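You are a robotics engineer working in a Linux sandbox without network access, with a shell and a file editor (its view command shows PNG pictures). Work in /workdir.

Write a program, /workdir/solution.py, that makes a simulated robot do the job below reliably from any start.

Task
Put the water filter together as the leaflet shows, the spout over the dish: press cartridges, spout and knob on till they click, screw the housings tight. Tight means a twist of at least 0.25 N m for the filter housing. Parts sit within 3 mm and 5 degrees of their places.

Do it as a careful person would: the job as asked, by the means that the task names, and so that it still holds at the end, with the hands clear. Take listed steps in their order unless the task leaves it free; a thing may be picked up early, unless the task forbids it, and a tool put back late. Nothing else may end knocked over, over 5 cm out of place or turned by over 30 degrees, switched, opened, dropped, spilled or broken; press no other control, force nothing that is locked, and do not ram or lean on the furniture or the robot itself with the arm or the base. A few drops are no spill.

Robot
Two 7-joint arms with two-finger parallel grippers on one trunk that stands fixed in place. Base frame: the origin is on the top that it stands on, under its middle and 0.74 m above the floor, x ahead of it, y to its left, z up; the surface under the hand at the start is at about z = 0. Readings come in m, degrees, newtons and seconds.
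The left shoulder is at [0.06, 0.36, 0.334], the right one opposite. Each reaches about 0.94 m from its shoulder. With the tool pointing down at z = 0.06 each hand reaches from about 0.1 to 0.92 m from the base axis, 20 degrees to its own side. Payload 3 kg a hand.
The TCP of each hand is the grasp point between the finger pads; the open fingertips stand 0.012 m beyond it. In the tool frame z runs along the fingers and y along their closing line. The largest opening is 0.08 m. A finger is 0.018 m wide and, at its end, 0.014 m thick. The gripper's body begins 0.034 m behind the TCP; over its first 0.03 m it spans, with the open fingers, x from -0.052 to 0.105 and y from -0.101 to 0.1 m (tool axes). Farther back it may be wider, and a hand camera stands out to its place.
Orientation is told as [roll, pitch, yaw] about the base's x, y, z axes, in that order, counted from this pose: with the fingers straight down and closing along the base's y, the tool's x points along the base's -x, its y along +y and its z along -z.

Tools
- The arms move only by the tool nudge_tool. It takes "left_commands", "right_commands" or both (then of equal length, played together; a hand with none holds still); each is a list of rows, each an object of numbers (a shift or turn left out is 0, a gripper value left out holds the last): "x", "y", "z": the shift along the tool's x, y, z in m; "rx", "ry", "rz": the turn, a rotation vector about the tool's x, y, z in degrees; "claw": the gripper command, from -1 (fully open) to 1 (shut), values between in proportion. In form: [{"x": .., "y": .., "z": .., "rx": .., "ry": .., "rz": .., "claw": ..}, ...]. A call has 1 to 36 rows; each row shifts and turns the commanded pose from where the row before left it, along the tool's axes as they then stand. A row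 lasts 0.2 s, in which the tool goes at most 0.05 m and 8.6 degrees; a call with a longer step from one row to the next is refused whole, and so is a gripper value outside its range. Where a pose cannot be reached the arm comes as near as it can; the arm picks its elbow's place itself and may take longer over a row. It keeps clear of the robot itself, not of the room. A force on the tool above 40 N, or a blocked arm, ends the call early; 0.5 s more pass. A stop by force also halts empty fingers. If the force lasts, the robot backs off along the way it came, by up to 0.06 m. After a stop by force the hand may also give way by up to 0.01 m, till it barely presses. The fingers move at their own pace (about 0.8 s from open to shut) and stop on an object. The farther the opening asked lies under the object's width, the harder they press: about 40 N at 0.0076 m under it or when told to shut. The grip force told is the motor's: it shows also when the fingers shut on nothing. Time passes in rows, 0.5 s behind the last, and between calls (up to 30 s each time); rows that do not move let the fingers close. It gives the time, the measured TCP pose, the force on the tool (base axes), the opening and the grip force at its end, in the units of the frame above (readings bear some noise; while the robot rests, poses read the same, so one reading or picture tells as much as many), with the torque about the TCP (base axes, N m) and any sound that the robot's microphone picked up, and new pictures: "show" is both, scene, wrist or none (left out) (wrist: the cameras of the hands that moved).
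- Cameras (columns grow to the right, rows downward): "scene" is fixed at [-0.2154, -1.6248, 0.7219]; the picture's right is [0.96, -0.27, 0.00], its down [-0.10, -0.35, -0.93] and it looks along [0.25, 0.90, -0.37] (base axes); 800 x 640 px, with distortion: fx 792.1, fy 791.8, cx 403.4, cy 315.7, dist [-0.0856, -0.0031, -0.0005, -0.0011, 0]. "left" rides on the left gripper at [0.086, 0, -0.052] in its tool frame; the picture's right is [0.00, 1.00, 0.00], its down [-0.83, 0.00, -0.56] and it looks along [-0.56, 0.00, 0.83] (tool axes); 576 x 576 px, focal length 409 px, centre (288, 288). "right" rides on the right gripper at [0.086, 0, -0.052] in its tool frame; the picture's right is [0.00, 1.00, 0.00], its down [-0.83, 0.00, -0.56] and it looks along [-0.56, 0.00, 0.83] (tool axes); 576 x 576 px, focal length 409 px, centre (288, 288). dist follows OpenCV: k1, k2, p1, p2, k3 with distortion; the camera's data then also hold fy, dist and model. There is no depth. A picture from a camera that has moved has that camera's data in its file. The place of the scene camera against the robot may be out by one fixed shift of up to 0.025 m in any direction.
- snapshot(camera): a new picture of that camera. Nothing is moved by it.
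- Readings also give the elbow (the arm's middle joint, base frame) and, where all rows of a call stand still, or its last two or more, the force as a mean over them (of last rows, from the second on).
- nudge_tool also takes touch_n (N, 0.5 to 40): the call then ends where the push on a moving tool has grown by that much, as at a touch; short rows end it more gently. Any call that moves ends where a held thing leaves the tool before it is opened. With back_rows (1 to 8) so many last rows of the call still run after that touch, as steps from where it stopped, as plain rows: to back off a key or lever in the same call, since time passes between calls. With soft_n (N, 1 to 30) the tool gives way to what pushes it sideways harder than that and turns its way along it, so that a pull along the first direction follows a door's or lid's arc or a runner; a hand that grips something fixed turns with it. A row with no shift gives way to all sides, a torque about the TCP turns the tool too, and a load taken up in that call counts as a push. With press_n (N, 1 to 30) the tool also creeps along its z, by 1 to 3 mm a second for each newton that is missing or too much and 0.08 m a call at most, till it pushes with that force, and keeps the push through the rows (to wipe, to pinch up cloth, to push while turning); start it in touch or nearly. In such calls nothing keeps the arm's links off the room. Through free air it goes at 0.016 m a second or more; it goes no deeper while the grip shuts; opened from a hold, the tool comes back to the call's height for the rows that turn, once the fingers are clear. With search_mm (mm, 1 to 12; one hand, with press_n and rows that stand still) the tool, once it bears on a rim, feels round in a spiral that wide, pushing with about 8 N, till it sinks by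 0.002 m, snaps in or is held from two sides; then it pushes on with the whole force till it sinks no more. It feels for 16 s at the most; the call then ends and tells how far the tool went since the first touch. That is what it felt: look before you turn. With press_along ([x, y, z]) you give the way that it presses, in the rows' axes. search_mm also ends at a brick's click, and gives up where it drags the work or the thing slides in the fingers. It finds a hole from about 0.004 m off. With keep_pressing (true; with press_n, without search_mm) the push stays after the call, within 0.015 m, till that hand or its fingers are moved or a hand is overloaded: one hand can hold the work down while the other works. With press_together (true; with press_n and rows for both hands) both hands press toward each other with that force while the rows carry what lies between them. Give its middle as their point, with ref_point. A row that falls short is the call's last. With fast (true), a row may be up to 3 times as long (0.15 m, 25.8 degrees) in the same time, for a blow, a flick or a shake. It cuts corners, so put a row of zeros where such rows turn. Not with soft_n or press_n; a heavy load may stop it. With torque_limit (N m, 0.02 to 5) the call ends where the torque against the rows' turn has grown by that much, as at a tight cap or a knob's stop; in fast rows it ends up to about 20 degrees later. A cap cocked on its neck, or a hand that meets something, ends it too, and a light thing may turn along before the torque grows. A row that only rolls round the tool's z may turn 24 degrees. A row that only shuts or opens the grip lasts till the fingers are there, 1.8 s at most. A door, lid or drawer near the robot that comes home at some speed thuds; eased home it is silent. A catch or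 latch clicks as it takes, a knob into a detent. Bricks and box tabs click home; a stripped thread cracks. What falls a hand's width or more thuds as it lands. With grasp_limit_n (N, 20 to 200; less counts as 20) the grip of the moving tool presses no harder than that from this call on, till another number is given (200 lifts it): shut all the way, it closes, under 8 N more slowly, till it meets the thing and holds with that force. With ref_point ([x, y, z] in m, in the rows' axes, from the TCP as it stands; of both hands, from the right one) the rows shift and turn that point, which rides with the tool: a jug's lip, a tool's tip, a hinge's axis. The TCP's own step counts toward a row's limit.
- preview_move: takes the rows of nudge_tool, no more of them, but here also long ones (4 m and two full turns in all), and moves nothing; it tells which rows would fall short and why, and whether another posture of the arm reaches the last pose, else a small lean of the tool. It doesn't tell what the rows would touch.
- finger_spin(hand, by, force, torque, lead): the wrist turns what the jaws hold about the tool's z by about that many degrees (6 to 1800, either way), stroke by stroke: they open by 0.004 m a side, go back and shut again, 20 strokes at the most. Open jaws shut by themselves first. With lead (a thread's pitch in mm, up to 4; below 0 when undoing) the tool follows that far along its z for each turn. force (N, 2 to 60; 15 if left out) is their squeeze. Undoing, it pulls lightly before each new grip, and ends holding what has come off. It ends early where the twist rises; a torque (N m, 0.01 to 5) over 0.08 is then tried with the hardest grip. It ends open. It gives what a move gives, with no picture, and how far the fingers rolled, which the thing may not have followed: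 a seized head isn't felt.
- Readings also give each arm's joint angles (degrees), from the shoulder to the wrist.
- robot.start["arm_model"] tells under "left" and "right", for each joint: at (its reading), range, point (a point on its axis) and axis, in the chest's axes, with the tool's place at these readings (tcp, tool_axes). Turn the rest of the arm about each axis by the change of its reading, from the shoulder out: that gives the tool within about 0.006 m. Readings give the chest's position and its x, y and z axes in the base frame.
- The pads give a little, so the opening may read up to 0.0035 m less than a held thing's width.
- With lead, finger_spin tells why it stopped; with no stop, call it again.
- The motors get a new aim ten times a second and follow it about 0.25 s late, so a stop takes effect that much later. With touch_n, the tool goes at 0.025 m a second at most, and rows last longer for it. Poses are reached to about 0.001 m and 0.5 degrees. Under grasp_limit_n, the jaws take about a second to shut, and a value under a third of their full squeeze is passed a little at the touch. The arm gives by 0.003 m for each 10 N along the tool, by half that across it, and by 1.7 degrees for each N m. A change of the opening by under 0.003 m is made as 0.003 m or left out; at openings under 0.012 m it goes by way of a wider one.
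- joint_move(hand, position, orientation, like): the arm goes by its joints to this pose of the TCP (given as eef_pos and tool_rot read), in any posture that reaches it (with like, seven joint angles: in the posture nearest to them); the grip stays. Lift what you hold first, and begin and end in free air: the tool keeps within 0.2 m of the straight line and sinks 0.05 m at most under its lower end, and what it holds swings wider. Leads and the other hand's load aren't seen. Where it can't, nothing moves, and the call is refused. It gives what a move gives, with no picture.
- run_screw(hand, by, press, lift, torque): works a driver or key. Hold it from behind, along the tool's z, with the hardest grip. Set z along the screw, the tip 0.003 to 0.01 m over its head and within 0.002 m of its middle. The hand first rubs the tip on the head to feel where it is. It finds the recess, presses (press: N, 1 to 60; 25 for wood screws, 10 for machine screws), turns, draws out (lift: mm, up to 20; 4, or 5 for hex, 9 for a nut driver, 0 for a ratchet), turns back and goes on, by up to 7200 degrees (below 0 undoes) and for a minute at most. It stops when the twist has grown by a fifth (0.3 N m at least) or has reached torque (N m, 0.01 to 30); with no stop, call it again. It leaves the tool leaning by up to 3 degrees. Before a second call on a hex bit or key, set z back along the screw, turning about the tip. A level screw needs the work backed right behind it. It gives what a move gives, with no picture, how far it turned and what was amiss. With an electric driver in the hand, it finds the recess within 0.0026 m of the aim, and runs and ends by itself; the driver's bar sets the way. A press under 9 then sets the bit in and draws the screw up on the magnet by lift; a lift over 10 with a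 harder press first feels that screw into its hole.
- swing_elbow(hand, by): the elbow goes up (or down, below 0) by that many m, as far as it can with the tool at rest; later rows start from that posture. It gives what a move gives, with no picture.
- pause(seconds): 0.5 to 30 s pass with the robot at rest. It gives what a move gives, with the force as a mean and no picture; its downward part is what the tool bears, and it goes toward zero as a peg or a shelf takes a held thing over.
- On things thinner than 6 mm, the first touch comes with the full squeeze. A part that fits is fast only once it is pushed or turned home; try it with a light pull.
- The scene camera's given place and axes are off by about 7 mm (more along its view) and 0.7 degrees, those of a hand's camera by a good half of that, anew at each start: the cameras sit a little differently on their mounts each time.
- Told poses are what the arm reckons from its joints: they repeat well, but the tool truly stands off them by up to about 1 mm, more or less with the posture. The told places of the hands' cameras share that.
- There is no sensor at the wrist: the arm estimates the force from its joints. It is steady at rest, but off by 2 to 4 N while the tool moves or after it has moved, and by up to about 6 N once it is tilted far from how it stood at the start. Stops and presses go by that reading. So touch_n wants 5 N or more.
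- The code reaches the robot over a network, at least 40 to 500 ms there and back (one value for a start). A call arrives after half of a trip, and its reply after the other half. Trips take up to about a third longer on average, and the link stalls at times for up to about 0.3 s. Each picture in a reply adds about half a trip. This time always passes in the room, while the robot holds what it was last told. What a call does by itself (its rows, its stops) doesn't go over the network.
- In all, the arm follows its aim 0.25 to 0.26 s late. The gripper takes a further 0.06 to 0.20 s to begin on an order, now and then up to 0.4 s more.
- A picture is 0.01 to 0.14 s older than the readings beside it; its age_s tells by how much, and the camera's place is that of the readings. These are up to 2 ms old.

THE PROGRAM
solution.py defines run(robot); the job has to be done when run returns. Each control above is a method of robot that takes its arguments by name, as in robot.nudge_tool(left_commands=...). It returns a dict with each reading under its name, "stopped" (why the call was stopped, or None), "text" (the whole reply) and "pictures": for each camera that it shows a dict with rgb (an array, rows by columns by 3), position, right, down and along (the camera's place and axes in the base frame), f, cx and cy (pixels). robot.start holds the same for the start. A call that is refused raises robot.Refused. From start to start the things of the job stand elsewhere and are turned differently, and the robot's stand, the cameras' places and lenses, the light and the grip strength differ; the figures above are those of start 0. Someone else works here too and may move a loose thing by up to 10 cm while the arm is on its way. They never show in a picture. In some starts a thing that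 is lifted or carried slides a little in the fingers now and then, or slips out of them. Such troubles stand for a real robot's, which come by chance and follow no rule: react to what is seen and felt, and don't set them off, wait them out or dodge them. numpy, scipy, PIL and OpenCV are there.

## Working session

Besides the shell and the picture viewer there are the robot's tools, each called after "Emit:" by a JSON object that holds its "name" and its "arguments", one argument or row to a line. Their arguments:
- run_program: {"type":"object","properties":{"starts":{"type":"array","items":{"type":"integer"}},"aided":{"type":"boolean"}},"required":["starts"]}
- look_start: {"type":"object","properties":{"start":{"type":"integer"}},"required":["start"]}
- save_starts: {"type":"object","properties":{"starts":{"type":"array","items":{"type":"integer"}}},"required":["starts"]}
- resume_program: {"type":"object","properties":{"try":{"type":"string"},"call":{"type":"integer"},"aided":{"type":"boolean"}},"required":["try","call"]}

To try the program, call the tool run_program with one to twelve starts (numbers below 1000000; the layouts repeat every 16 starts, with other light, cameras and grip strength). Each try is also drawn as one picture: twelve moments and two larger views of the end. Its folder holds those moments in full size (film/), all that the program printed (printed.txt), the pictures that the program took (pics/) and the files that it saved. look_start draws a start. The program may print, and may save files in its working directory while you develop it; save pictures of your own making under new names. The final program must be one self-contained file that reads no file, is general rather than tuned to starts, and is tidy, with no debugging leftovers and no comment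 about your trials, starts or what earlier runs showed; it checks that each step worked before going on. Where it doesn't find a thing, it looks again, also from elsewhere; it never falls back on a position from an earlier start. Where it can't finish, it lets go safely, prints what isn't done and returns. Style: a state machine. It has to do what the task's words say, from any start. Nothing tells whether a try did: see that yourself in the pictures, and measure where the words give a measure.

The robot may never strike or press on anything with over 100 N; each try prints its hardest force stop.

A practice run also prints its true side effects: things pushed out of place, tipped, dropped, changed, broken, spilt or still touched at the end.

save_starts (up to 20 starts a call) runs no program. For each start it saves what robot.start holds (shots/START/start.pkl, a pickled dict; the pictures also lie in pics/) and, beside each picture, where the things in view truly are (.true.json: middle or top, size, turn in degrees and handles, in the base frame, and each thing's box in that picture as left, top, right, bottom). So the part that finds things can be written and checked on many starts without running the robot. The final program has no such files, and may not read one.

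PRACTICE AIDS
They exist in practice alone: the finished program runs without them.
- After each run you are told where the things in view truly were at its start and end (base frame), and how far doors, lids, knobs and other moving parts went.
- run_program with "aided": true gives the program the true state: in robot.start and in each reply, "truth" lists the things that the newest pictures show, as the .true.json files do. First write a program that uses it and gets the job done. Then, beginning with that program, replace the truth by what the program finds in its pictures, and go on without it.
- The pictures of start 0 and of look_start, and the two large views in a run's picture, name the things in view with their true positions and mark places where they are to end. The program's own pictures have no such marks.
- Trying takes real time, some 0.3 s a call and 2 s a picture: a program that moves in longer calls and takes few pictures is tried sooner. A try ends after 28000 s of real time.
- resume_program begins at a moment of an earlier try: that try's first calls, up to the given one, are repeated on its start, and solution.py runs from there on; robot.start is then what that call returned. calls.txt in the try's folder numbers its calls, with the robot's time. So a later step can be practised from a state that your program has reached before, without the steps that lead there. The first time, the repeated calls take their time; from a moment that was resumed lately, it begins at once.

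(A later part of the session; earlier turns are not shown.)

```bash
cd /workdir && cat src/66_planning.py
```

```text
# ---------------------------------------------------------------------------
# Planning what to move next, with which hand and where to.
# ---------------------------------------------------------------------------
AWKWARD = 6.5
STRADDLE = 0.05
HEADINGS = turn(2, np.arange(0, 360, 15))


@dataclass
class Target:
    """The poses at which a part may be let go, their costs, and from how far above it is lowered."""
    places: np.ndarray
    costs: np.ndarray
    hover: float
    seat: Seat = None


@dataclass
class Transfer:
    arm: Arm
    part: Thing
    tool: np.ndarray
    grip: Grip
    opening: float
    target: Target
    route: Route
    onward: Route


@dataclass
class Push:
    arm: Arm
    part: Thing
    tool: np.ndarray
    offset: np.ndarray
    route: Route
    opening: float = 0.0


@dataclass
class Tamp:
    arm: Arm
    part: Thing
    tool: np.ndarray
    seat: Seat
    route: Route
    opening: float = STRADDLE


def grip_frames(part):
    """The poses of the part that its grips refer to. A leaning ring is taken at its high side and levelled so."""
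    if part.shape is SPOUT:
        return part.pose[None]
    frames = respun(part.pose) @ HEADINGS
    if part.shape is not RING or not 0.5 < part.pose[2, 2] < 0.985:
        return frames
    walls = frames @ shift(0, *RING_WALL)
    walls = walls[np.argsort(-walls[:, 2, 3])[:3]]
    level = spin(2, np.arctan2(-walls[:, 0, 1], walls[:, 1, 1]))
    return moved(level, origin(walls) - 0.001 * UP) @ invert(shift(0, *RING_WALL))


def slid(part, offset):
    """Where a push leaves the part. The spout swings round to trail behind its hook."""
    if part.shape is not SPOUT:
        return moved(part.pose, offset)
    loop, angle = origin(part.pose @ SPOUT.loop), np.angle(complex(*part.pose[:2, 2]) / complex(*offset[:2]))
    swing = 2 * math.atan(math.tan(angle / 2) * math.exp(-length(offset) / 0.11)) - angle
    return moved(spin(2, swing) @ moved(part.pose, -loop), loop + offset)


def in_the_hook(part, tools):
    """The tools with their shut fingertips in the spout's hook, just above the table, and a cost for each."""
    tools = moved(tools, origin(part.pose @ SPOUT.loop) * [1, 1, 0] - origin(backed(tools, -0.008)))
    return moved(tools, (0.0015 - tips_height(tools, 0))[:, None] * UP), 0


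def behind(part, way, tools):
    """The tools with their shut fingertips near the middle of a cylinder's rear end, and a cost for each."""
    tools = moved(tools, part.middle - origin(backed(tools, -0.008)))
    balls = carry_balls(tools, hand_balls(0))
    axis = part.pose[:3, 2] * np.sign(part.pose[:3, 2] @ way)
    ahead = (balls[..., :3] - part.middle) @ axis
    off_axis = balls[..., :3] - part.middle - ahead[..., None] * axis
    hollow = part.shape is HOUSING and part.pose[:3, 2] @ way > 0
    middle, half_width = (part.shape.radius, 0.003) if hollow else (0, part.shape.radius)
    meets = np.abs(length(off_axis) - middle) < balls[..., 3] / 2 + half_width
    ahead = np.where(meets, ahead + balls[..., 3], -1)
    first = ahead > ahead.max(1, keepdims=True) - 0.001
    off_centre = length((off_axis * first[..., None]).sum(1) / first.sum(1)[:, None] * [1, 1, 0.3])
    back = part.shape.height / 2 + 0.006 + np.maximum(ahead.max(1), 0)
    return moved(tools, -back[:, None] * axis), 150 * off_centre


def release_width(grip):
    return min(grip.width + (0.01 if grip.fits else 0.024), 0.08)


def tightness(balls, tools, solids, offsets):
    """A cost for how closely the hand passes the solids at these poses, and shifted from them; infinite on contact."""
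    costs = np.zeros(len(tools))
    for offset in offsets:
        live = np.flatnonzero(np.isfinite(costs))
        gaps = clearance(solids, carry_balls(offset(tools[live]), balls), 0.015)
        costs[live] += np.where(gaps.min(-1, initial=1) > 0.0003, 0.04 * ((1 - gaps / 0.015) ** 2).sum(-1), np.inf)
    return costs


def from_above(top):
    return [lambda tools, rise=rise: moved(tools, rise * UP) for rise in (0, 0.012, top / 2, top)]


def backing_off():
    return [lambda tools, distance=distance: backed(tools, distance) for distance in (0, 0.02, RETREAT)]


def arm_costs(arm, tools, costs, solids, most=100):
    """Adds the strain of the best clear posture to the lowest costs; the others become infinite."""
    reach = length(origin(backed(tools, 0.207)) - arm.chain.shoulder)
    costs = np.where((reach > 0.18) & (reach < 0.8) & ~near_body(tools), costs, np.inf)
    best = np.argsort(costs + 4 * np.maximum(np.abs(reach - 0.52) - 0.15, 0))[:min(most, np.isfinite(costs).sum())]
    total = np.full(len(tools), np.inf)
    if len(best):
        postures = arm.chain.solve(tools[best], 30)
        strains = arm.chain.strain(postures)
        usable = np.isfinite(strains) & (strains <= np.sort(strains, 1)[:, 15:16])
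        usable[usable] = clearance(solids, arm.link_balls(postures[usable])).min(-1) > 0
        strains = np.where(usable, strains, np.inf)
        easiest = np.argsort(strains, 1)[:, :3]
        postures = np.nan_to_num(np.take_along_axis(postures, easiest[..., None], 1))
        entries = moved(tools[best], APPROACH * UP)
        way_out = np.stack([tools[best], entries, in_the_open(entries, 0)], 1)[:, None]
        on_the_way = arm.chain.strain(arm.chain.follow(postures, way_out)).max(-1)
        total[best] = costs[best] + np.maximum(np.take_along_axis(strains, easiest, 1), on_the_way).min(1)
    return total


def cheapest(costs, count):
    return np.argsort(costs)[:min(count, np.isfinite(costs).sum())]


class Planner:
    def __init__(self, world, arms):
        self.world, self.arms = world, arms
        self.failures, self.dice = [], np.random.default_rng(0)

    def solids(self, *without):
        return self.world.solids(*without) + self.world.bounds()

    def note_failure(self, arm, tool):
        self.failures.append((arm, tool))

    def bad_luck(self, arm, tools):
        """A cost for poses like those that have gone wrong."""
        costs = np.zeros(len(tools))
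        for failed_arm, failed in self.failures:
            if failed_arm is arm:
                near = length(origin(tools) - origin(failed)) < 0.02
                costs += near * np.where(length(turn_between(failed, tools)) < 0.4, 2.4, 0.6)
        return np.where(costs > 5, np.inf, costs)

    def effort(self, arm, tools):
        return self.bad_luck(arm, tools) + 0.4 * arm.parked + 0.1 * length(turn_between(arm.pose, tools))

    def route(self, arm, entry, end, balls, solids, start=None, posture=None, loaded=False):
        start, posture = (arm.pose, arm.posture) if start is None else (start, posture)
        best = find_route(arm, start, posture, entry, end, balls, solids)
        if best is None or not loaded and best.cost > 3:
            hop = find_hop(arm, start, posture, entry, end, balls, solids)
            if hop is not None and (best is None or hop.cost < best.cost):
                hop.cost += 3 * loaded
                return hop
        return best

    def way_home(self, arm):
        """The route to where the arm waits; from a tight spot, by way of a pose nearby that has one. Or None."""
        balls, solids = hand_balls(arm.width), self.solids()
        route = None if arm.stuck else self.route(arm, arm.park, arm.park, balls, solids)
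        if route:
            return route
        steps = self.dice.uniform(-1, 1, (150, 6)) * [0.12, 0.12, 0.05, 0.5, 0.5, 0.5] + [0, 0, 0.05, 0, 0, 0]
        paths = np.array([[moved(arm.pose @ small_motion(share * step * [0, 0, 0, 1, 1, 1]), share * step[:3])
                           for share in np.arange(1, 9) / 8] for step in steps])
        margin = min(clearance(solids, carry_balls(arm.pose, balls)).min(), 0) - 0.002
        postures, costs = follow_clear(arm, arm.posture, paths, balls, solids, margin)
        for i in np.flatnonzero(costs == 0)[:25]:
            route = self.route(arm, arm.park, arm.park, balls, solids, paths[i, -1], postures[i, -1])
            if route:
                return replace(route, legs=[paths[i]] + route.legs)
        return None

    def ways_to(self, arms, tools, costs, rise, width, solids):
        """Yields an arm, a pose and the route to so far above it, the best first."""
        options = [(cost, arm, tool) for arm in arms for cost, tool in zip(arm_costs(
            arm, tools, costs + self.effort(arm, tools), solids), tools) if np.isfinite(cost)]
        for _, arm, tool in sorted(options, key=lambda option: option[0])[:14]:
            route = self.route(arm, moved(tool, rise * UP), tool, hand_balls(width), solids)
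            if route:
                yield arm, tool, route

    def viewpoint(self, arms, point, distance, leans, taken=()):
        """An arm, its pose and its route for a clear view of the point, unlike the views already taken; or None."""
        solids = self.solids()
        heading, lean, back = grid(np.arange(0, 360, 30), (0, 17, 34, 51, 68), (1, 1.35))
        rotations = turn(2, heading) @ turn(1, lean) @ TOOL_DOWN
        cameras = rotations @ Camera.MOUNT
        eyes = point - (back * distance)[:, None] * cameras[:, :3, 2]
        tools = moved(rotations, eyes - origin(cameras))
        hidden = [any(solid.hides(eye, point[None], 0.06)[0] for solid in solids) for eye in eyes]
        costs = 8.0 * np.array(hidden) + 4 * ~np.isin(lean, leans) + 4 * (back > 1)
        costs += 5 * tightness(hand_balls(0.08) + [0, 0, 0, 0.015], tools, solids, backing_off())
        for view in taken:
            costs += 4 * np.exp(-length(turn_between(view.tool, tools)) ** 2)
            costs += 4 * np.exp(-(length(eyes - origin(view.pose)) / (0.35 * distance)) ** 2)
        return next(self.ways_to(arms, tools, costs, 0, 0.08, solids), None)

    # Where a part may go.

    def spots(self, part, room, solids):
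        """Free places on the table, spread out, the handiest first."""
        middle = origin(self.world.base.pose)
        points = np.stack(grid(np.arange(0.19, 0.62, 0.02), middle[1] + np.arange(-0.42, 0.53, 0.02), [0.015]), -1)
        solids = [solid for solid in solids if solid is not TABLE] + self.world.ghosts(None)
        gaps = clearance(solids, np.insert(points, 3, 0, 1), 0.16)
        reach = length(from_column(points))
        costs = 2 * length(points - part.middle) + length(points - middle) + 25 * np.maximum(room + 0.04 - gaps, 0)
        costs += 8 * np.maximum(points[:, 0] - middle[0] - 0.12, 0)  # From back there a part may roll out of reach.
        costs = np.where((gaps > room) & (reach > 0.32) & (reach < 0.62), costs, np.inf)
        chosen = []
        while len(chosen) < 8 and np.isfinite(costs).any():
            i = costs.argmin()
            chosen.append((points[i] * [1, 1, 0], costs[i]))
            costs[length(points - points[i]) < 0.1] = np.inf
        return chosen

    def on_table(self, part, lies, room, solids):
        """The target of setting the part down in the open in one of these ways (pose, cost)."""
        spots, places, costs = self.spots(part, room, solids), [], []
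        for lie, extra in lies:
            places.append(np.reshape([moved(HEADINGS @ lie, spot) for spot, _ in spots], (-1, 4, 4)))
            costs.append(np.repeat([cost + extra for _, cost in spots], len(HEADINGS)))
            if spots and abs(lie[2, 2]) < 0.2:
                costs[-1] += 2 * self.upending(part, lie, places[-1], solids + self.world.ghosts(part))
        return Target(np.concatenate(places), np.concatenate(costs), 0.035)

    def upending(self, part, lie, places, solids):
        """A cost for how awkward it would be to stand the part up from each of these places."""
        grips = [grip for grip in GRIPS[part.shape]
                 if grip.stands and 0.15 < -grip.tool[2, 2] < 0.72 and (lie @ grip.tool)[2, 2] < -0.6]
        grips = sorted(grips, key=lambda grip: grip.cost)[:6]
        tools = np.concatenate([places @ grip.tool for grip in grips])
        costs = np.repeat([3 * max(0.45 + grip.tool[2, 2], 0) for grip in grips], len(places))
        costs = costs + tightness(hand_balls(grips[0].openings[0]), tools, solids, from_above(APPROACH))
        costs = [arm_costs(arm, tools, costs, solids, len(tools)) for arm in self.arms]
        return np.minimum(np.reshape(costs, (-1, len(places))).min(0), 6)

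    def fallbacks(self, part, solids):
        """For a part that can't be brought to its target: the open table, then the place that it came from."""
        yield self.on_table(part, [(UPRIGHT, 0)] + [(lie, 1) for lie, _ in part.shape.lies], 0.07, solids)
        yield Target(part.pose[None], np.zeros(1), 0.035)

    def at_seat(self, seat):
        pose = moved(self.world.seat_pose(seat), seat.let_go * UP)
        places = pose[None] if seat.shape is SPOUT else pose @ HEADINGS
        return Target(places, np.zeros(len(places)), seat.hover, seat)

    def taken(self, part, target, without):
        """Whether another loose part lies in the way down to the seat."""
        solids = [solid for other in self.world.loose() if other not in (part, *without) for solid in other.solids]
        poses = moved(target.places[0], np.linspace(-target.seat.let_go, target.hover, 8)[:, None] * UP)
        return clearance(solids, carry_balls(poses, part.shape.balls)).min() < 0

    # How to hold it at both ends.

    def picks(self, part, grips, solids):
        """The grips that the hand has room for, as arrays: grip's index, tool's pose, opening, cost."""
        poses = grip_frames(part)
        lifted = carry_balls(moved(part.pose, np.arange(0.006, 0.06, 0.006)[:, None] * UP), part.shape.balls)
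        over = [solid for solid in solids if solid not in self.world.rest.solids]
        free = clearance(over, lifted).min() > -0.005 or self.world.stuck_on(part) is not None
        solids, rows = solids + part.solids * (part.shape is SPOUT), []
        for i, grip in enumerate(grips):
            tools = poses @ grip.tool
            usable = (tools[:, 2, 2] < 0.05) & free
            for extra, opening in zip((0, 0.6), grip.openings):
                live = np.flatnonzero(usable)
                costs = tightness(hand_balls(opening), tools[live], solids, from_above(APPROACH)) if len(live) else []
                rows += [(i, tools[k], opening, grip.cost + extra + cost + 3 * abs(tools[k, 2, 1]))
                         for k, cost in zip(live, costs) if np.isfinite(cost)]
                usable[live[np.isfinite(costs)]] = False
        return [np.array(column) for column in zip(*rows)]

    def placings(self, arm, part, hold, grip, target, solids):
        """The cost of each of the target's places for a part that is held so (the tool's pose in its frame)."""
        tools = target.places @ hold
        costs = target.costs + self.bad_luck(arm, tools) + np.where(tools[:, 2, 2] < 0.1, 0, np.inf)
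        costs += np.where(grip.stands | (target.places[:, 2, 2] < 0.8), 0, np.inf)
        costs += 8 * np.maximum(tools[:, 2, 2] + 0.5, 0) * (part.shape is not SPOUT)
        for width, offsets in ((grip.width, from_above(target.hover)), (release_width(grip), backing_off())):
            live = np.isfinite(costs)
            costs[live] += tightness(hand_balls(width), tools[live], solids, offsets)
        if target.seat and part.shape is HOUSING:
            costs += tightness(hand_balls(grip.width + 0.008), tools, solids, from_above(0.02)).max()
        return arm_costs(arm, tools, costs, solids)

    def carry_route(self, arm, part, hold, grip, target, costs, solids, start=None, posture=None):
        """The best place for the held part and the route there, or None."""
        tools = target.places @ hold
        balls = np.vstack([hand_balls(grip.width), carry_balls(invert(hold), part.shape.balls)])
        now = arm.pose if start is None else start
        costs = costs + 0.3 * length(turn_between(now, tools))
        found = []
        for i in cheapest(costs, 10):
            route = self.route(arm, moved(tools[i], target.hover * UP), tools[i], balls, solids, start, posture, True)
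            if route is not None:
                found.append((costs[i] + route.cost, target.places[i], route))
                if len(found) > 2 or found[-1][0] < 2 * costs[i] + 1:
                    break
        return min(found, key=lambda entry: entry[0])[1:] if found else None

    def transfer(self, part, target, without, routed=True, limit=np.inf):
        """The best way to bring the part to the target, or None. Unless routed, tells only whether there is room."""
        solids = self.solids(part, *without)
        grips = [grip for grip in GRIPS[part.shape] if grip.fits or not target.seat]
        picks = self.picks(part, grips, solids)
        if not picks or not len(target.places) or target.seat and self.taken(part, target, without):
            return None
        indices, tools, openings, costs = picks
        placing, options = {}, []
        for arm in self.arms:
            fetching = arm_costs(arm, tools, costs + self.effort(arm, tools), solids, 250)
            usable = 0
            for i in dict.fromkeys(indices[cheapest(fetching, len(fetching))]):
                placing[arm, i] = self.placings(arm, part, grips[i].tool, grips[i], target, solids)
                if np.isfinite(placing[arm, i]).any():
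                    if not routed:
                        return True
                    options += [(fetching[k] + placing[arm, i].min() + 0.3 * rank, arm, k)
                                for rank, k in enumerate(cheapest(np.where(indices == i, fetching, np.inf), 5))]
                    usable += 1
                    if usable > 6:
                        break
        options = sorted((option for option in options if option[0] < limit), key=lambda option: option[0])
        for _, arm, k in options[:20]:
            grip, lifted = grips[indices[k]], moved(tools[k], APPROACH * UP)
            route = self.route(arm, lifted, tools[k], hand_balls(openings[k]), solids + part.solids)
            if route is None:
                continue
            posture = arm.chain.follow(route.posture, straight(tools[k], lifted, 3))[-1]
            costs = placing[arm, indices[k]]
            found = self.carry_route(arm, part, grip.tool, grip, target, costs, solids, lifted, posture)
            if found:
                return Transfer(arm, part, tools[k], grip, openings[k], target, route, found[1])
        return None

    # What can be done with a part.

    def tamp(self, ring, seat, without):
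        """Presses down a ring that sticks round its neck, with one finger on its high side."""
        solids = self.solids(ring, *without)
        tools = self.world.seat_pose(seat) @ HEADINGS @ shift(z=RING.height + 0.012) @ TOOL_DOWN
        costs = 4 * np.abs(tools[:, :2, 0] @ unit(ring.pose[:2, 2]))
        costs += tightness(hand_balls(STRADDLE + 0.002), tools, solids, from_above(APPROACH))
        for arm, tool, route in self.ways_to(self.arms, moved(tools, 0.028 * UP), costs, APPROACH, STRADDLE, solids):
            return Tamp(arm, ring, tool, seat, route)
        return None

    def advance(self, part, without=(), routed=True):
        """Fits an upright part; stands a lying one up; lays one down that stands on its head."""
        if part.shape is RING and self.world.stuck_on(part):
            return self.tamp(part, self.world.stuck_on(part), without)
        if upright(part.pose):
            plans = (self.transfer(part, self.at_seat(seat), without, routed) for seat in self.world.seats_for(part))
            return next((plan for plan in plans if plan), None)
        if part.pose[2, 2] < -0.8:
            lies = [(part.shape.lying, 0)] + [(part.shape.leaning(90 + lean), 2) for lean in (25, -25)]
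        else:
            lies = [(UPRIGHT, 0)] + [(part.shape.leaning(lean), 2) for lean in (25, -25) if part.shape in (KNOB, DISH)]
        target = self.on_table(part, lies, 0.065, self.solids(part, *without))
        limit = np.inf if part.set_aside or part.shape is SPOUT else AWKWARD
        return self.transfer(part, target, without, routed, limit)

    def set_aside(self, part, without=(), routed=True):
        """Moves a part into the open, lying as it does."""
        if part.set_aside > 3:
            return None
        lie = nearest_lie(part.shape, part.pose)
        stands = abs(lie[2, 2]) > 0.8 and part.shape is not SPOUT
        room = 0.045 + (part.shape.radius if stands else part.shape.height / 2)
        return self.transfer(part, self.on_table(part, [(lie, 0)], room, self.solids(*without)), without, routed)

    def push(self, part, without=(), routed=True, farthest=0.3, most_skew=15):
        """Slides a lying part till there is room to take it: a cylinder along its axis, the spout by its hook."""
        if part.shape.height < 0.05 or abs(part.pose[2, 2]) > 0.3 or part.set_aside > 6:
            return None
        solids, probe = self.solids(part, *without), Thing(part.shape)
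        axis = unit(part.pose[:3, 2] * [1, 1, 0])
        if part.shape is SPOUT:
            ways = [way for way in HEADINGS[::2, :3, 0] if way @ axis > -0.1]
        else:
            lines = (axis, *self.world.base.pose[:3, :2].T)
            ways = [side * way for way in lines for side in (1, -1) if abs(way @ axis) > np.cos(np.radians(most_skew))]
        for distance in np.arange(0.03, farthest, 0.02):
            for way in list(ways):
                probe.put(slid(part, distance * way))
                ends = moved(np.stack([probe.pose, slid(part, (distance + 0.015) * way)]), 0.004 * UP)
                blocked = clearance(solids, carry_balls(ends, part.shape.balls)).min() < -0.004
                if blocked or probe.middle[0] < 0.08 or abs(probe.middle[1] - self.world.base.middle[1]) > 0.52:
                    ways = [other for other in ways if other is not way]
                elif self.can_take(probe, solids):
                    plan = self.pushing(part, way, distance + (0.025 if part.shape is SPOUT else 0.015), solids)
                    if plan:
                        return plan
                    ways = [other for other in ways if other is not way]
        return None

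    def pushing(self, part, way, distance, solids):
        """The best way to slide the part so far."""
        lean, azimuth, roll = grid((0, 15, 30, 42, 52, 60), np.arange(0, 360, 22.5), np.arange(0, 360, 22.5))
        tools = turn(2, np.degrees(math.atan2(way[1], way[0])) + azimuth) @ turn(1, lean) @ turn(2, roll) @ TOOL_DOWN
        tools = tools[(lean > 0) | (azimuth == 0)]
        tools, costs = in_the_hook(part, tools) if part.shape is SPOUT else behind(part, way, tools)
        along = [lambda tools, share=share: moved(tools, share * distance * way) for share in np.linspace(0.1, 1, 10)]
        costs += (tightness(hand_balls(0), tools, solids + part.solids, from_above(APPROACH))
                  + tightness(hand_balls(0), tools, solids, along) / 3 + 3 * (1 + tools[:, 2, 2]))
        for arm, tool, route in self.ways_to(self.arms, tools, costs, APPROACH, 0, solids + part.solids):
            stroke = line(tool, moved(tool, distance * way))
            _, blocked = follow_clear(arm, route.posture, stroke[None], PALM, solids, 0)
            if not blocked[0]:
                return Push(arm, part, tool, (distance + 0.006) * way, route)
        return None

    # Which of them comes next.

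    def can_take(self, part, solids):
        picks = self.picks(part, GRIPS[part.shape], solids)
        return bool(picks) and any(np.isfinite(arm_costs(arm, picks[1], picks[3], solids)).any() for arm in self.arms)

    def shut_in(self, part):
        """Whether the parts that are fitted before it would leave the hands no room to take it."""
        return not self.can_take(part, self.solids(*self.world.loose()) + self.world.ghosts(part))

    def in_the_way(self, part, action):
        """The fewest loose parts that must go before the action can be done; None if that wouldn't help."""
        others = sorted((other for other in self.world.loose() if other is not part),
                        key=lambda other: -length(other.middle - part.middle))
        if not action(part, others, False):
            return None
        for other in list(others):
            rest = [kept for kept in others if kept is not other]
            others = rest if action(part, rest, False) else others
        return others[::-1]

    def free_up(self, part, actions, depth=2):
        """The first of the actions that can be done, or else the first step toward making room for one."""
        for action in actions:
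            plan = action(part)
            if not plan and depth:
                plans = (self.free_up(other, (self.set_aside, self.push), depth - 1)
                         for other in self.in_the_way(part, action) or [])
                plan = next((plan for plan in plans if plan), None)
            if plan:
                return plan
        return None

    def next_plan(self):
        """Parts that would get shut in come first. Long and skew pushes, which may turn a part, are last resorts."""
        clearing = (self.set_aside, partial(self.push, farthest=0.08), self.push, partial(self.push, most_skew=37))
        due = self.world.due()
        if due[0].shape is not RING:
            for part in self.world.loose():
                plan = self.shut_in(part) and self.free_up(part, clearing)
                if plan:
                    return plan
        due.sort(key=lambda part: (not upright(part.pose), length(part.middle - self.world.base.middle)))
        plans = itertools.chain((self.advance(part) for part in due),
                                (self.free_up(part, (self.advance, *clearing)) for part in due))
        return next((plan for plan in plans if plan), None)
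```

```bash
cd /workdir && cat src/70_job.py
```

```text
# ---------------------------------------------------------------------------
# The job, as a state machine. Each state is a method that returns the next state.
# ---------------------------------------------------------------------------
class State(Enum):
    SURVEY = auto()
    CHOOSE = auto()
    APPROACH = auto()
    GRASP = auto()
    PUSH = auto()
    TAMP = auto()
    CARRY = auto()
    ALIGN = auto()
    SET_DOWN = auto()
    FIT = auto()
    PRESS = auto()
    SCREW = auto()
    RELEASE = auto()
    CHECK = auto()
    REVIEW = auto()
    LOOK_AGAIN = auto()
    RECOVER = auto()
    LEAVE = auto()
    END = auto()


MOST_SETBACKS, MOST_PLANS, MOST_TRIES = 40, 120, 3
TIGHT, LEAST_TURN = 0.5, 720
# Where the left camera stops to see the whole table (x, y, z, heading, lean); the right one mirrors it.
SURVEY_STOPS = ((0.30, 0.62, 0.50, 40, 42), (0.45, 0.36, 0.52, 0, 34), (0.38, 0.22, 0.50, -10, 52),
                (0.27, 0.08, 0.48, -60, 34), (0.42, 0.06, 0.52, -90, 34), (0.38, -0.10, 0.50, -20, 34),
                (0.40, 0.0, 0.50, 40, 34))
# Further stops of a repeated survey, for the far corners of the table.
CORNER_STOPS = ((0.54, 0.52, 0.50, 90, 34), (0.40, 0.52, 0.48, 10, 8))


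def survey_pose(side, x, y, z, heading, lean):
    rotation = turn(2, side * heading) @ turn(1, lean) @ TOOL_DOWN
    return moved(rotation, [x, side * y, z] - origin(rotation @ Camera.MOUNT))


class Job:
    def __init__(self, robot):
        self.robot, self.world = robot, World()
        self.arms = [Arm(robot, hand) for hand in ("left", "right")]
        self.planner = Planner(self.world, self.arms)
        self.plan = self.hold = self.place = self.goal = self.missing = self.last_seen = None
        self.setbacks = self.plans = self.dead_ends = 0
        self.replans = self.failed_tries = 0

    def run(self):
        state = State.SURVEY
        while state is not State.END:
            try:
                state = getattr(self, state.name.lower())()
            except Exception as trouble:
                state = self.setback(trouble, State.END if state is State.LEAVE else State.RECOVER)
            if self.setbacks > MOST_SETBACKS and state is not State.END:
                state = State.LEAVE
        for seat in self.world.open_seats():
            print(f"Not done: a {seat.shape.name} isn't fitted.")

    def setback(self, trouble, state):
        self.setbacks += 1
        print(f"Setback: {trouble}")
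        return state

    # Moving and looking.

    def send_home(self, arm):
        if arm.parked:
            return
        self.arm = arm
        route = self.planner.way_home(arm)
        arm.stuck = True
        if route:
            arm.follow(route)
        else:
            arm.go(in_the_open(arm.pose, LEVELS[-2]))
            arm.hop(arm.easiest(arm.park))
        arm.stuck = False

    def call_on(self, arm):
        """Gives the table to this arm."""
        for other in self.arms:
            if other is not arm:
                self.send_home(other)
        self.arm = arm

    def start_out(self, arm, goal, route, width=None):
        self.call_on(arm)
        self.goal = goal
        if width is not None:
            arm.grip(width)
        arm.follow(route, goal)

    def look_at(self, point, distance, count, leans=(0, 17, 34), arms=None):
        """Pictures of a point from several sides."""
        views = []
        for _ in range(count):
            found = self.planner.viewpoint(arms or self.arms, point, distance, leans, views)
            if found:
                self.start_out(*found)
                views.append(self.arm.look())
        return views

    def sweep(self, stops, offset):
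        """Pictures of the whole table from high above it."""
        views = []
        for arm in self.arms:
            self.call_on(arm)
            self.send_home(arm)
            arm.grip(0.08)
            relief = find_hop(arm, arm.pose, arm.posture, arm.park, arm.park, hand_balls(0.08), self.planner.solids())
            if relief and arm.chain.strain(arm.posture) > 1.0:
                arm.follow(relief)
            for stop in stops:
                arm.travel(line(arm.pose, moved(survey_pose(arm.side, *stop), offset), 0.045), exactly=False)
                views.append(arm.look())
        return views

    def miss(self, part, place):
        """Gives up the part's known pose, to look for it round the place."""
        self.missing, self.last_seen, part.seat = part, place, None
        part.put(None)
        return State.LOOK_AGAIN

    def lose(self, part, trouble):
        return self.setback(f"the {part.shape.name} {trouble}", self.miss(part, part.middle))

    # The states.

    def survey(self):
        """Finds the base, the cameras' errors and all that is loose."""
        world, first = self.world, self.world.base.pose is None
        if first:
            for arm in self.arms:
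                arm.go(raised(arm.pose, arm.park[2, 3]), 0.045)
        stops = SURVEY_STOPS if first else CORNER_STOPS + SURVEY_STOPS
        views = self.sweep(stops, 0.03 * np.array([0, (self.dead_ends + 1) % 3 - 1, 0]))
        if first:
            world.find_base(views)
            if world.base.pose is None:
                return self.dead_end("the base isn't found")
        world.search_anew(views)
        if first:
            world.read_labels(views)
            for arm in self.arms[::-1]:
                views += self.look_at(carry(world.base.pose, np.array([[0, 0.03, DECK]]))[0], 0.22, 3, (0,), [arm])
            world.base.put(calibrate(views, world.base.pose, world.solids(world.base))[0])
            for thing in world.things[1:]:
                if thing.pose is not None:
                    thing.put(world.settle(thing, thing.pose, views)[0])
        return State.CHOOSE

    def dead_end(self, trouble):
        self.dead_ends += 1
        self.planner.failures.clear()
        for part in self.world.parts:
            part.set_aside = min(part.set_aside, 1)
        return self.setback(trouble, State.SURVEY if self.dead_ends < 4 else State.LEAVE)

    def choose(self):
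        world = self.world
        self.plans += 1
        if self.plans > MOST_PLANS:
            return State.LEAVE
        if not world.open_seats():
            return State.REVIEW
        if not world.due():
            return self.dead_end(f"no {world.open_seats()[0].shape.name} is found")
        self.plan = self.planner.next_plan()
        if self.plan:
            return State.TAMP if isinstance(self.plan, Tamp) else State.APPROACH
        if all(arm.parked for arm in self.arms):
            return self.dead_end(f"there is no way to the {world.due()[0].shape.name}")
        for arm in self.arms:
            self.send_home(arm)
        return State.CHOOSE

    def approach(self):
        """Brings the hand over the part and makes sure that it still lies as planned."""
        plan, world = self.plan, self.world
        arm, part = plan.arm, plan.part
        self.start_out(arm, plan.tool, plan.route, plan.opening)
        if isinstance(plan, Transfer) and not arm.in_reach(plan.onward.legs[0]):
            raise Halt("the way on is out of reach")
        view, planned = arm.look(), part.pose
        pose, support = world.refit(part, planned, [view])
        found_again = part is self.missing and length(part.middle - self.last_seen) < 0.004
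        if support < 0.3 and not found_again or self.replans > 3:
            self.replans = 0
            self.planner.note_failure(arm, plan.tool)
            return self.lose(part, "isn't where it was")
        if support >= 0.3:
            part.put(pose)
            world.orient(part, [view])
        self.goal = part.pose @ invert(planned) @ plan.tool
        self.replans += 1
        if differ(self.goal, plan.tool, 0.006 * self.replans, 6 * self.replans):
            return State.CHOOSE
        self.replans = 0
        arm.go(moved(self.goal, APPROACH * UP))
        if arm.feel(self.goal) > 0.003:
            raise Halt("the fingers met something")
        return State.PUSH if isinstance(plan, Push) else State.GRASP

    def grasp(self):
        arm, plan = self.arm, self.plan
        arm.grip(0)
        if not arm.holds(plan.grip.width):
            raise Halt(f"the {plan.part.shape.name} isn't in the fingers")
        self.hold, self.place, self.failed_tries, arm.clicked = plan.grip.tool, plan.part.pose, 0, False
        if plan.part.shape is HOUSING and plan.target.seat and plan.target.seat is self.world.stuck_on(plan.part):
            self.place = self.world.seat_pose(plan.target.seat)
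            return State.SCREW
        arm.go(moved(self.goal, APPROACH * UP), 0.015)
        return State.CARRY

    def push(self):
        arm, plan = self.arm, self.plan
        start, way = origin(arm.pose), unit(plan.offset)
        plan.part.set_aside += 1
        arm.feel(moved(self.goal, plan.offset), force=15)
        place = plan.part.middle + origin(arm.pose) - start
        arm.go(moved(arm.pose, -0.008 * way))
        arm.rise(APPROACH)
        return self.miss(plan.part, place)

    def tamp(self):
        arm, plan = self.plan.arm, self.plan
        self.start_out(arm, plan.tool, plan.route, plan.opening)
        arm.go(plan.tool)
        arm.feel(moved(plan.tool, -0.028 * UP), 0.003, 12)
        arm.go(moved(plan.tool, 0.03 * UP))
        plan.part.seat = plan.seat
        plan.part.put(self.world.seat_pose(plan.seat))
        return State.CHECK

    def carry(self):
        """Brings the part over its target; where that keeps going wrong, over the table, to be taken anew."""
        arm, plan, planner = self.arm, self.plan, self.planner
        solids = planner.solids(plan.part)
        wanted = [plan.target] if self.failed_tries < MOST_TRIES * (1 if plan.target.seat else 2) else []
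        fallbacks = planner.fallbacks(plan.part, solids) if self.failed_tries < 2 * MOST_TRIES else []
        for target in itertools.chain(wanted, fallbacks):
            costs = planner.placings(arm, plan.part, self.hold, plan.grip, target, solids)
            found = planner.carry_route(arm, plan.part, self.hold, plan.grip, target, costs, solids)
            if found:
                plan.target, (self.place, route) = target, found
                self.goal = self.place @ self.hold
                arm.follow(route, self.goal, step=GENTLE)
                return State.ALIGN
        planner.note_failure(arm, plan.tool)
        self.put_down_here()
        return self.lose(plan.part, "can't be carried on")

    def align(self):
        """Sees how the part sits in the fingers, and where its seat is in the same picture."""
        arm, part, seat, world = self.arm, self.plan.part, self.plan.target.seat, self.world
        if not arm.holds(self.plan.grip.width):
            raise Halt(f"the {part.shape.name} has left the fingers")
        view, planned = arm.look(), self.goal
        pose, support = locate(part.shape, arm.pose @ invert(self.hold), [view], [], IN_HAND, arm.pose)
        if seat and part.set_aside < 2 and support < (0.5 if part.shape is SPOUT else 0.3):
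            self.failed_tries = MOST_TRIES
            return self.setback(f"the {part.shape.name} isn't held as planned", State.CARRY)
        if support > 0.3:
            self.hold = invert(pose) @ arm.pose
        self.goal = self.place @ self.hold
        if differ(self.goal, planned, 0.012, 8):
            return self.setback(f"the {part.shape.name} has slid in the fingers", State.CARRY)
        if seat is None:
            return State.SET_DOWN
        blockers = world.solids(part) + [solid.placed(pose) for solid in part.shape.solids]
        base, support = fit(BASE, world.base.pose, [view], blockers, NEARLY_FIXED, search=0.003)
        if support > 0.4:
            self.goal = moved(self.goal, origin(base @ shift(*seat.place)) - origin(world.seat_pose(seat)))
        return State.FIT

    def set_down(self):
        """An early touch is tried again elsewhere; if it comes there too, the part hangs lower than it seems."""
        arm, part = self.arm, self.plan.part
        arm.go(moved(self.goal, self.plan.target.hover * UP))
        if self.lower(0.02, -0.006) > 0.008 and not self.failed_tries:
            raise Halt("the place isn't free")
        part.set_aside += upright(part.pose) == upright(self.place)
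        part.put(self.place)
        arm.grip(max(self.plan.grip.width + 0.004, 0.012), 1.6)  # The part stops rocking between the fingers.
        self.let_go()
        return State.CHECK

    def lower(self, near, last):
        """Lowers the held part till it touches or is so far above its goal, slowly once near. Returns its height."""
        if self.arm.feel(moved(self.goal, near * UP), 0.004, 6) < 0.002:
            self.arm.feel(moved(self.goal, last * UP), 0.0015, 6)
        return self.height()

    def height(self):
        """How far the held part still is above its goal."""
        return self.arm.pose[2, 3] - self.goal[2, 3]

    def put_down_here(self):
        self.arm.feel(moved(self.arm.pose, -self.arm.pose[2, 3] * UP))
        self.plan.part.put(self.arm.pose @ invert(self.hold))
        self.let_go()

    def let_go(self):
        self.hold = None
        self.arm.grip(release_width(self.plan.grip))
        self.arm.go(backed(self.arm.pose, RETREAT), 0.015)

    def fit(self):
        """Lowers the part onto its seat, feeling for the way in where it stays on a rim."""
        arm, shape, seat = self.arm, self.plan.part.shape, self.plan.target.seat
        arm.go(moved(self.goal, seat.hover * UP))
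        if self.lower(0.025, 0 if shape is RING else -0.002) > seat.entered and shape is not RING:
            arm.press(10, search_mm=4)
        if shape not in (RING, HOUSING, DISH):
            return State.PRESS
        if self.height() > seat.entered:
            raise Halt(f"the {shape.name} doesn't go onto its seat")
        return State.SCREW if shape is HOUSING else State.RELEASE

    def press(self):
        """Presses harder and harder till the part clicks; with more than a steady push only past the rims.

        A cartridge that stays high a second time is taken to be past them, hanging lower than it seems.
        """
        arm, seat = self.arm, self.plan.target.seat
        for force in (15, 22, 30, 30):
            if not arm.clicked:
                arm.press(force)
            if not arm.clicked and self.height() < -0.02:
                self.failed_tries = MOST_TRIES
                raise Halt(f"the {seat.shape.name} gives way in the fingers")
        entered = self.height() < seat.entered or seat.shape in CARTRIDGES and self.failed_tries > 0
        for step in (0.0008, 0.0016, 0.003):
            if entered and not arm.clicked:
                arm.feel(moved(arm.pose, -0.024 * UP), step, 40)
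        if not arm.clicked:
            raise Halt(f"the {seat.shape.name} doesn't click")
        return State.RELEASE

    def screw(self):
        """Screws the housing down tight. One that gets tight too soon, or not at all, is taken off again."""
        arm, start, turned, tight = self.arm, self.height(), 0, False
        for _ in range(3):
            if not tight:
                more, tight = arm.twist(1100, TIGHT)
                turned += more
        if tight and turned > LEAST_TURN and start - self.height() > 0.003:
            return State.RELEASE
        arm.twist(-1400, 2 * TIGHT)
        raise Halt("the housing doesn't screw down")

    def release(self):
        part, seat = self.plan.part, self.plan.target.seat
        part.seat = seat
        part.put(moved(self.place, -seat.let_go * UP))
        self.let_go()
        return State.CHECK

    def check(self):
        """Looks whether the part stays where it was let go."""
        part, world = self.plan.part, self.world
        if part.seat and part.shape not in (RING, DISH):
            if world.sits(part, [self.arm.look()]) or world.sits(part, self.look_at(part.middle, 0.25, 2)):
                return State.CHOOSE
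            return self.lose(part, "doesn't stay on its seat")
        pose, support = world.settle(part, part.pose, [self.arm.look()])
        if support < 0.3:
            return self.lose(part, "isn't where it was put")
        if part.seat and length(origin(pose) - origin(part.pose)) < 0.003 and pose[2, 2] > 0.996:
            return State.CHOOSE
        part.put(pose)
        if part.seat:
            part.seat = None
            return self.setback(f"the {part.shape.name} isn't on its seat", State.CHOOSE)
        return State.CHOOSE

    def review(self):
        """Looks whether the parts that a hand could have knocked off are still in their places."""
        world = self.world
        views = self.look_at(carry(world.base.pose, np.array([[*RECESS, 0.06]]))[0], 0.3, 3, (0, 17))
        for part in world.parts:
            if views and part.shape in (DISH, SPOUT, KNOB) and not world.sits(part, views):
                return self.lose(part, "has left its seat")
        return State.LEAVE

    def look_again(self):
        """Looks for what is missing where it was last seen; if it seems to be well off from there, once more there."""
        part, place, world = self.missing, self.last_seen, self.world
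        wanted = [part] + world.loose()
        for _ in range(2):
            part.put(None)
            views = self.look_at(place, 0.34, 4)
            if views:
                world.update(views)
                world.search(views)
            if any(other.pose is None for other in wanted):
                return State.SURVEY
            if part.seat or length((part.middle - place)[:2]) < 0.1:
                break
            place = part.middle
        return State.CHOOSE

    def recover(self):
        """Draws the hand back after a move that went wrong."""
        arm = self.arm
        if self.goal is not None:
            self.planner.note_failure(arm, self.goal)
        self.goal = None
        if self.hold is not None and arm.holds(self.plan.grip.width):
            if arm.clicked and self.plan.target.seat:
                return State.RELEASE
            self.failed_tries += 1
            arm.feel(raised(arm.pose, (self.place @ self.hold)[2, 3] + self.plan.target.hover), force=30)
            return State.CARRY
        dropped, self.hold = self.hold, None
        if self.plan and arm is self.plan.arm:
            arm.grip(self.plan.opening)
        arm.feel(raised(arm.pose, min(arm.pose[2, 3] + APPROACH, 0.25)), force=30)
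        if self.plan is None or self.plan.part.pose is None:
            return State.SURVEY
        if dropped is not None:
            self.plan.part.put(arm.pose @ invert(dropped))
        if self.plan.part.seat or length(origin(arm.pose) - self.plan.part.middle) > 0.15:
            return State.CHOOSE
        return self.miss(self.plan.part, self.plan.part.middle * [1, 1, 0])

    def leave(self):
        """Puts down what is still held and takes both hands away."""
        if self.hold is not None:
            self.put_down_here()
        for arm in self.arms:
            self.send_home(arm)
        return State.END


def run(robot):
    Job(robot).run()
```

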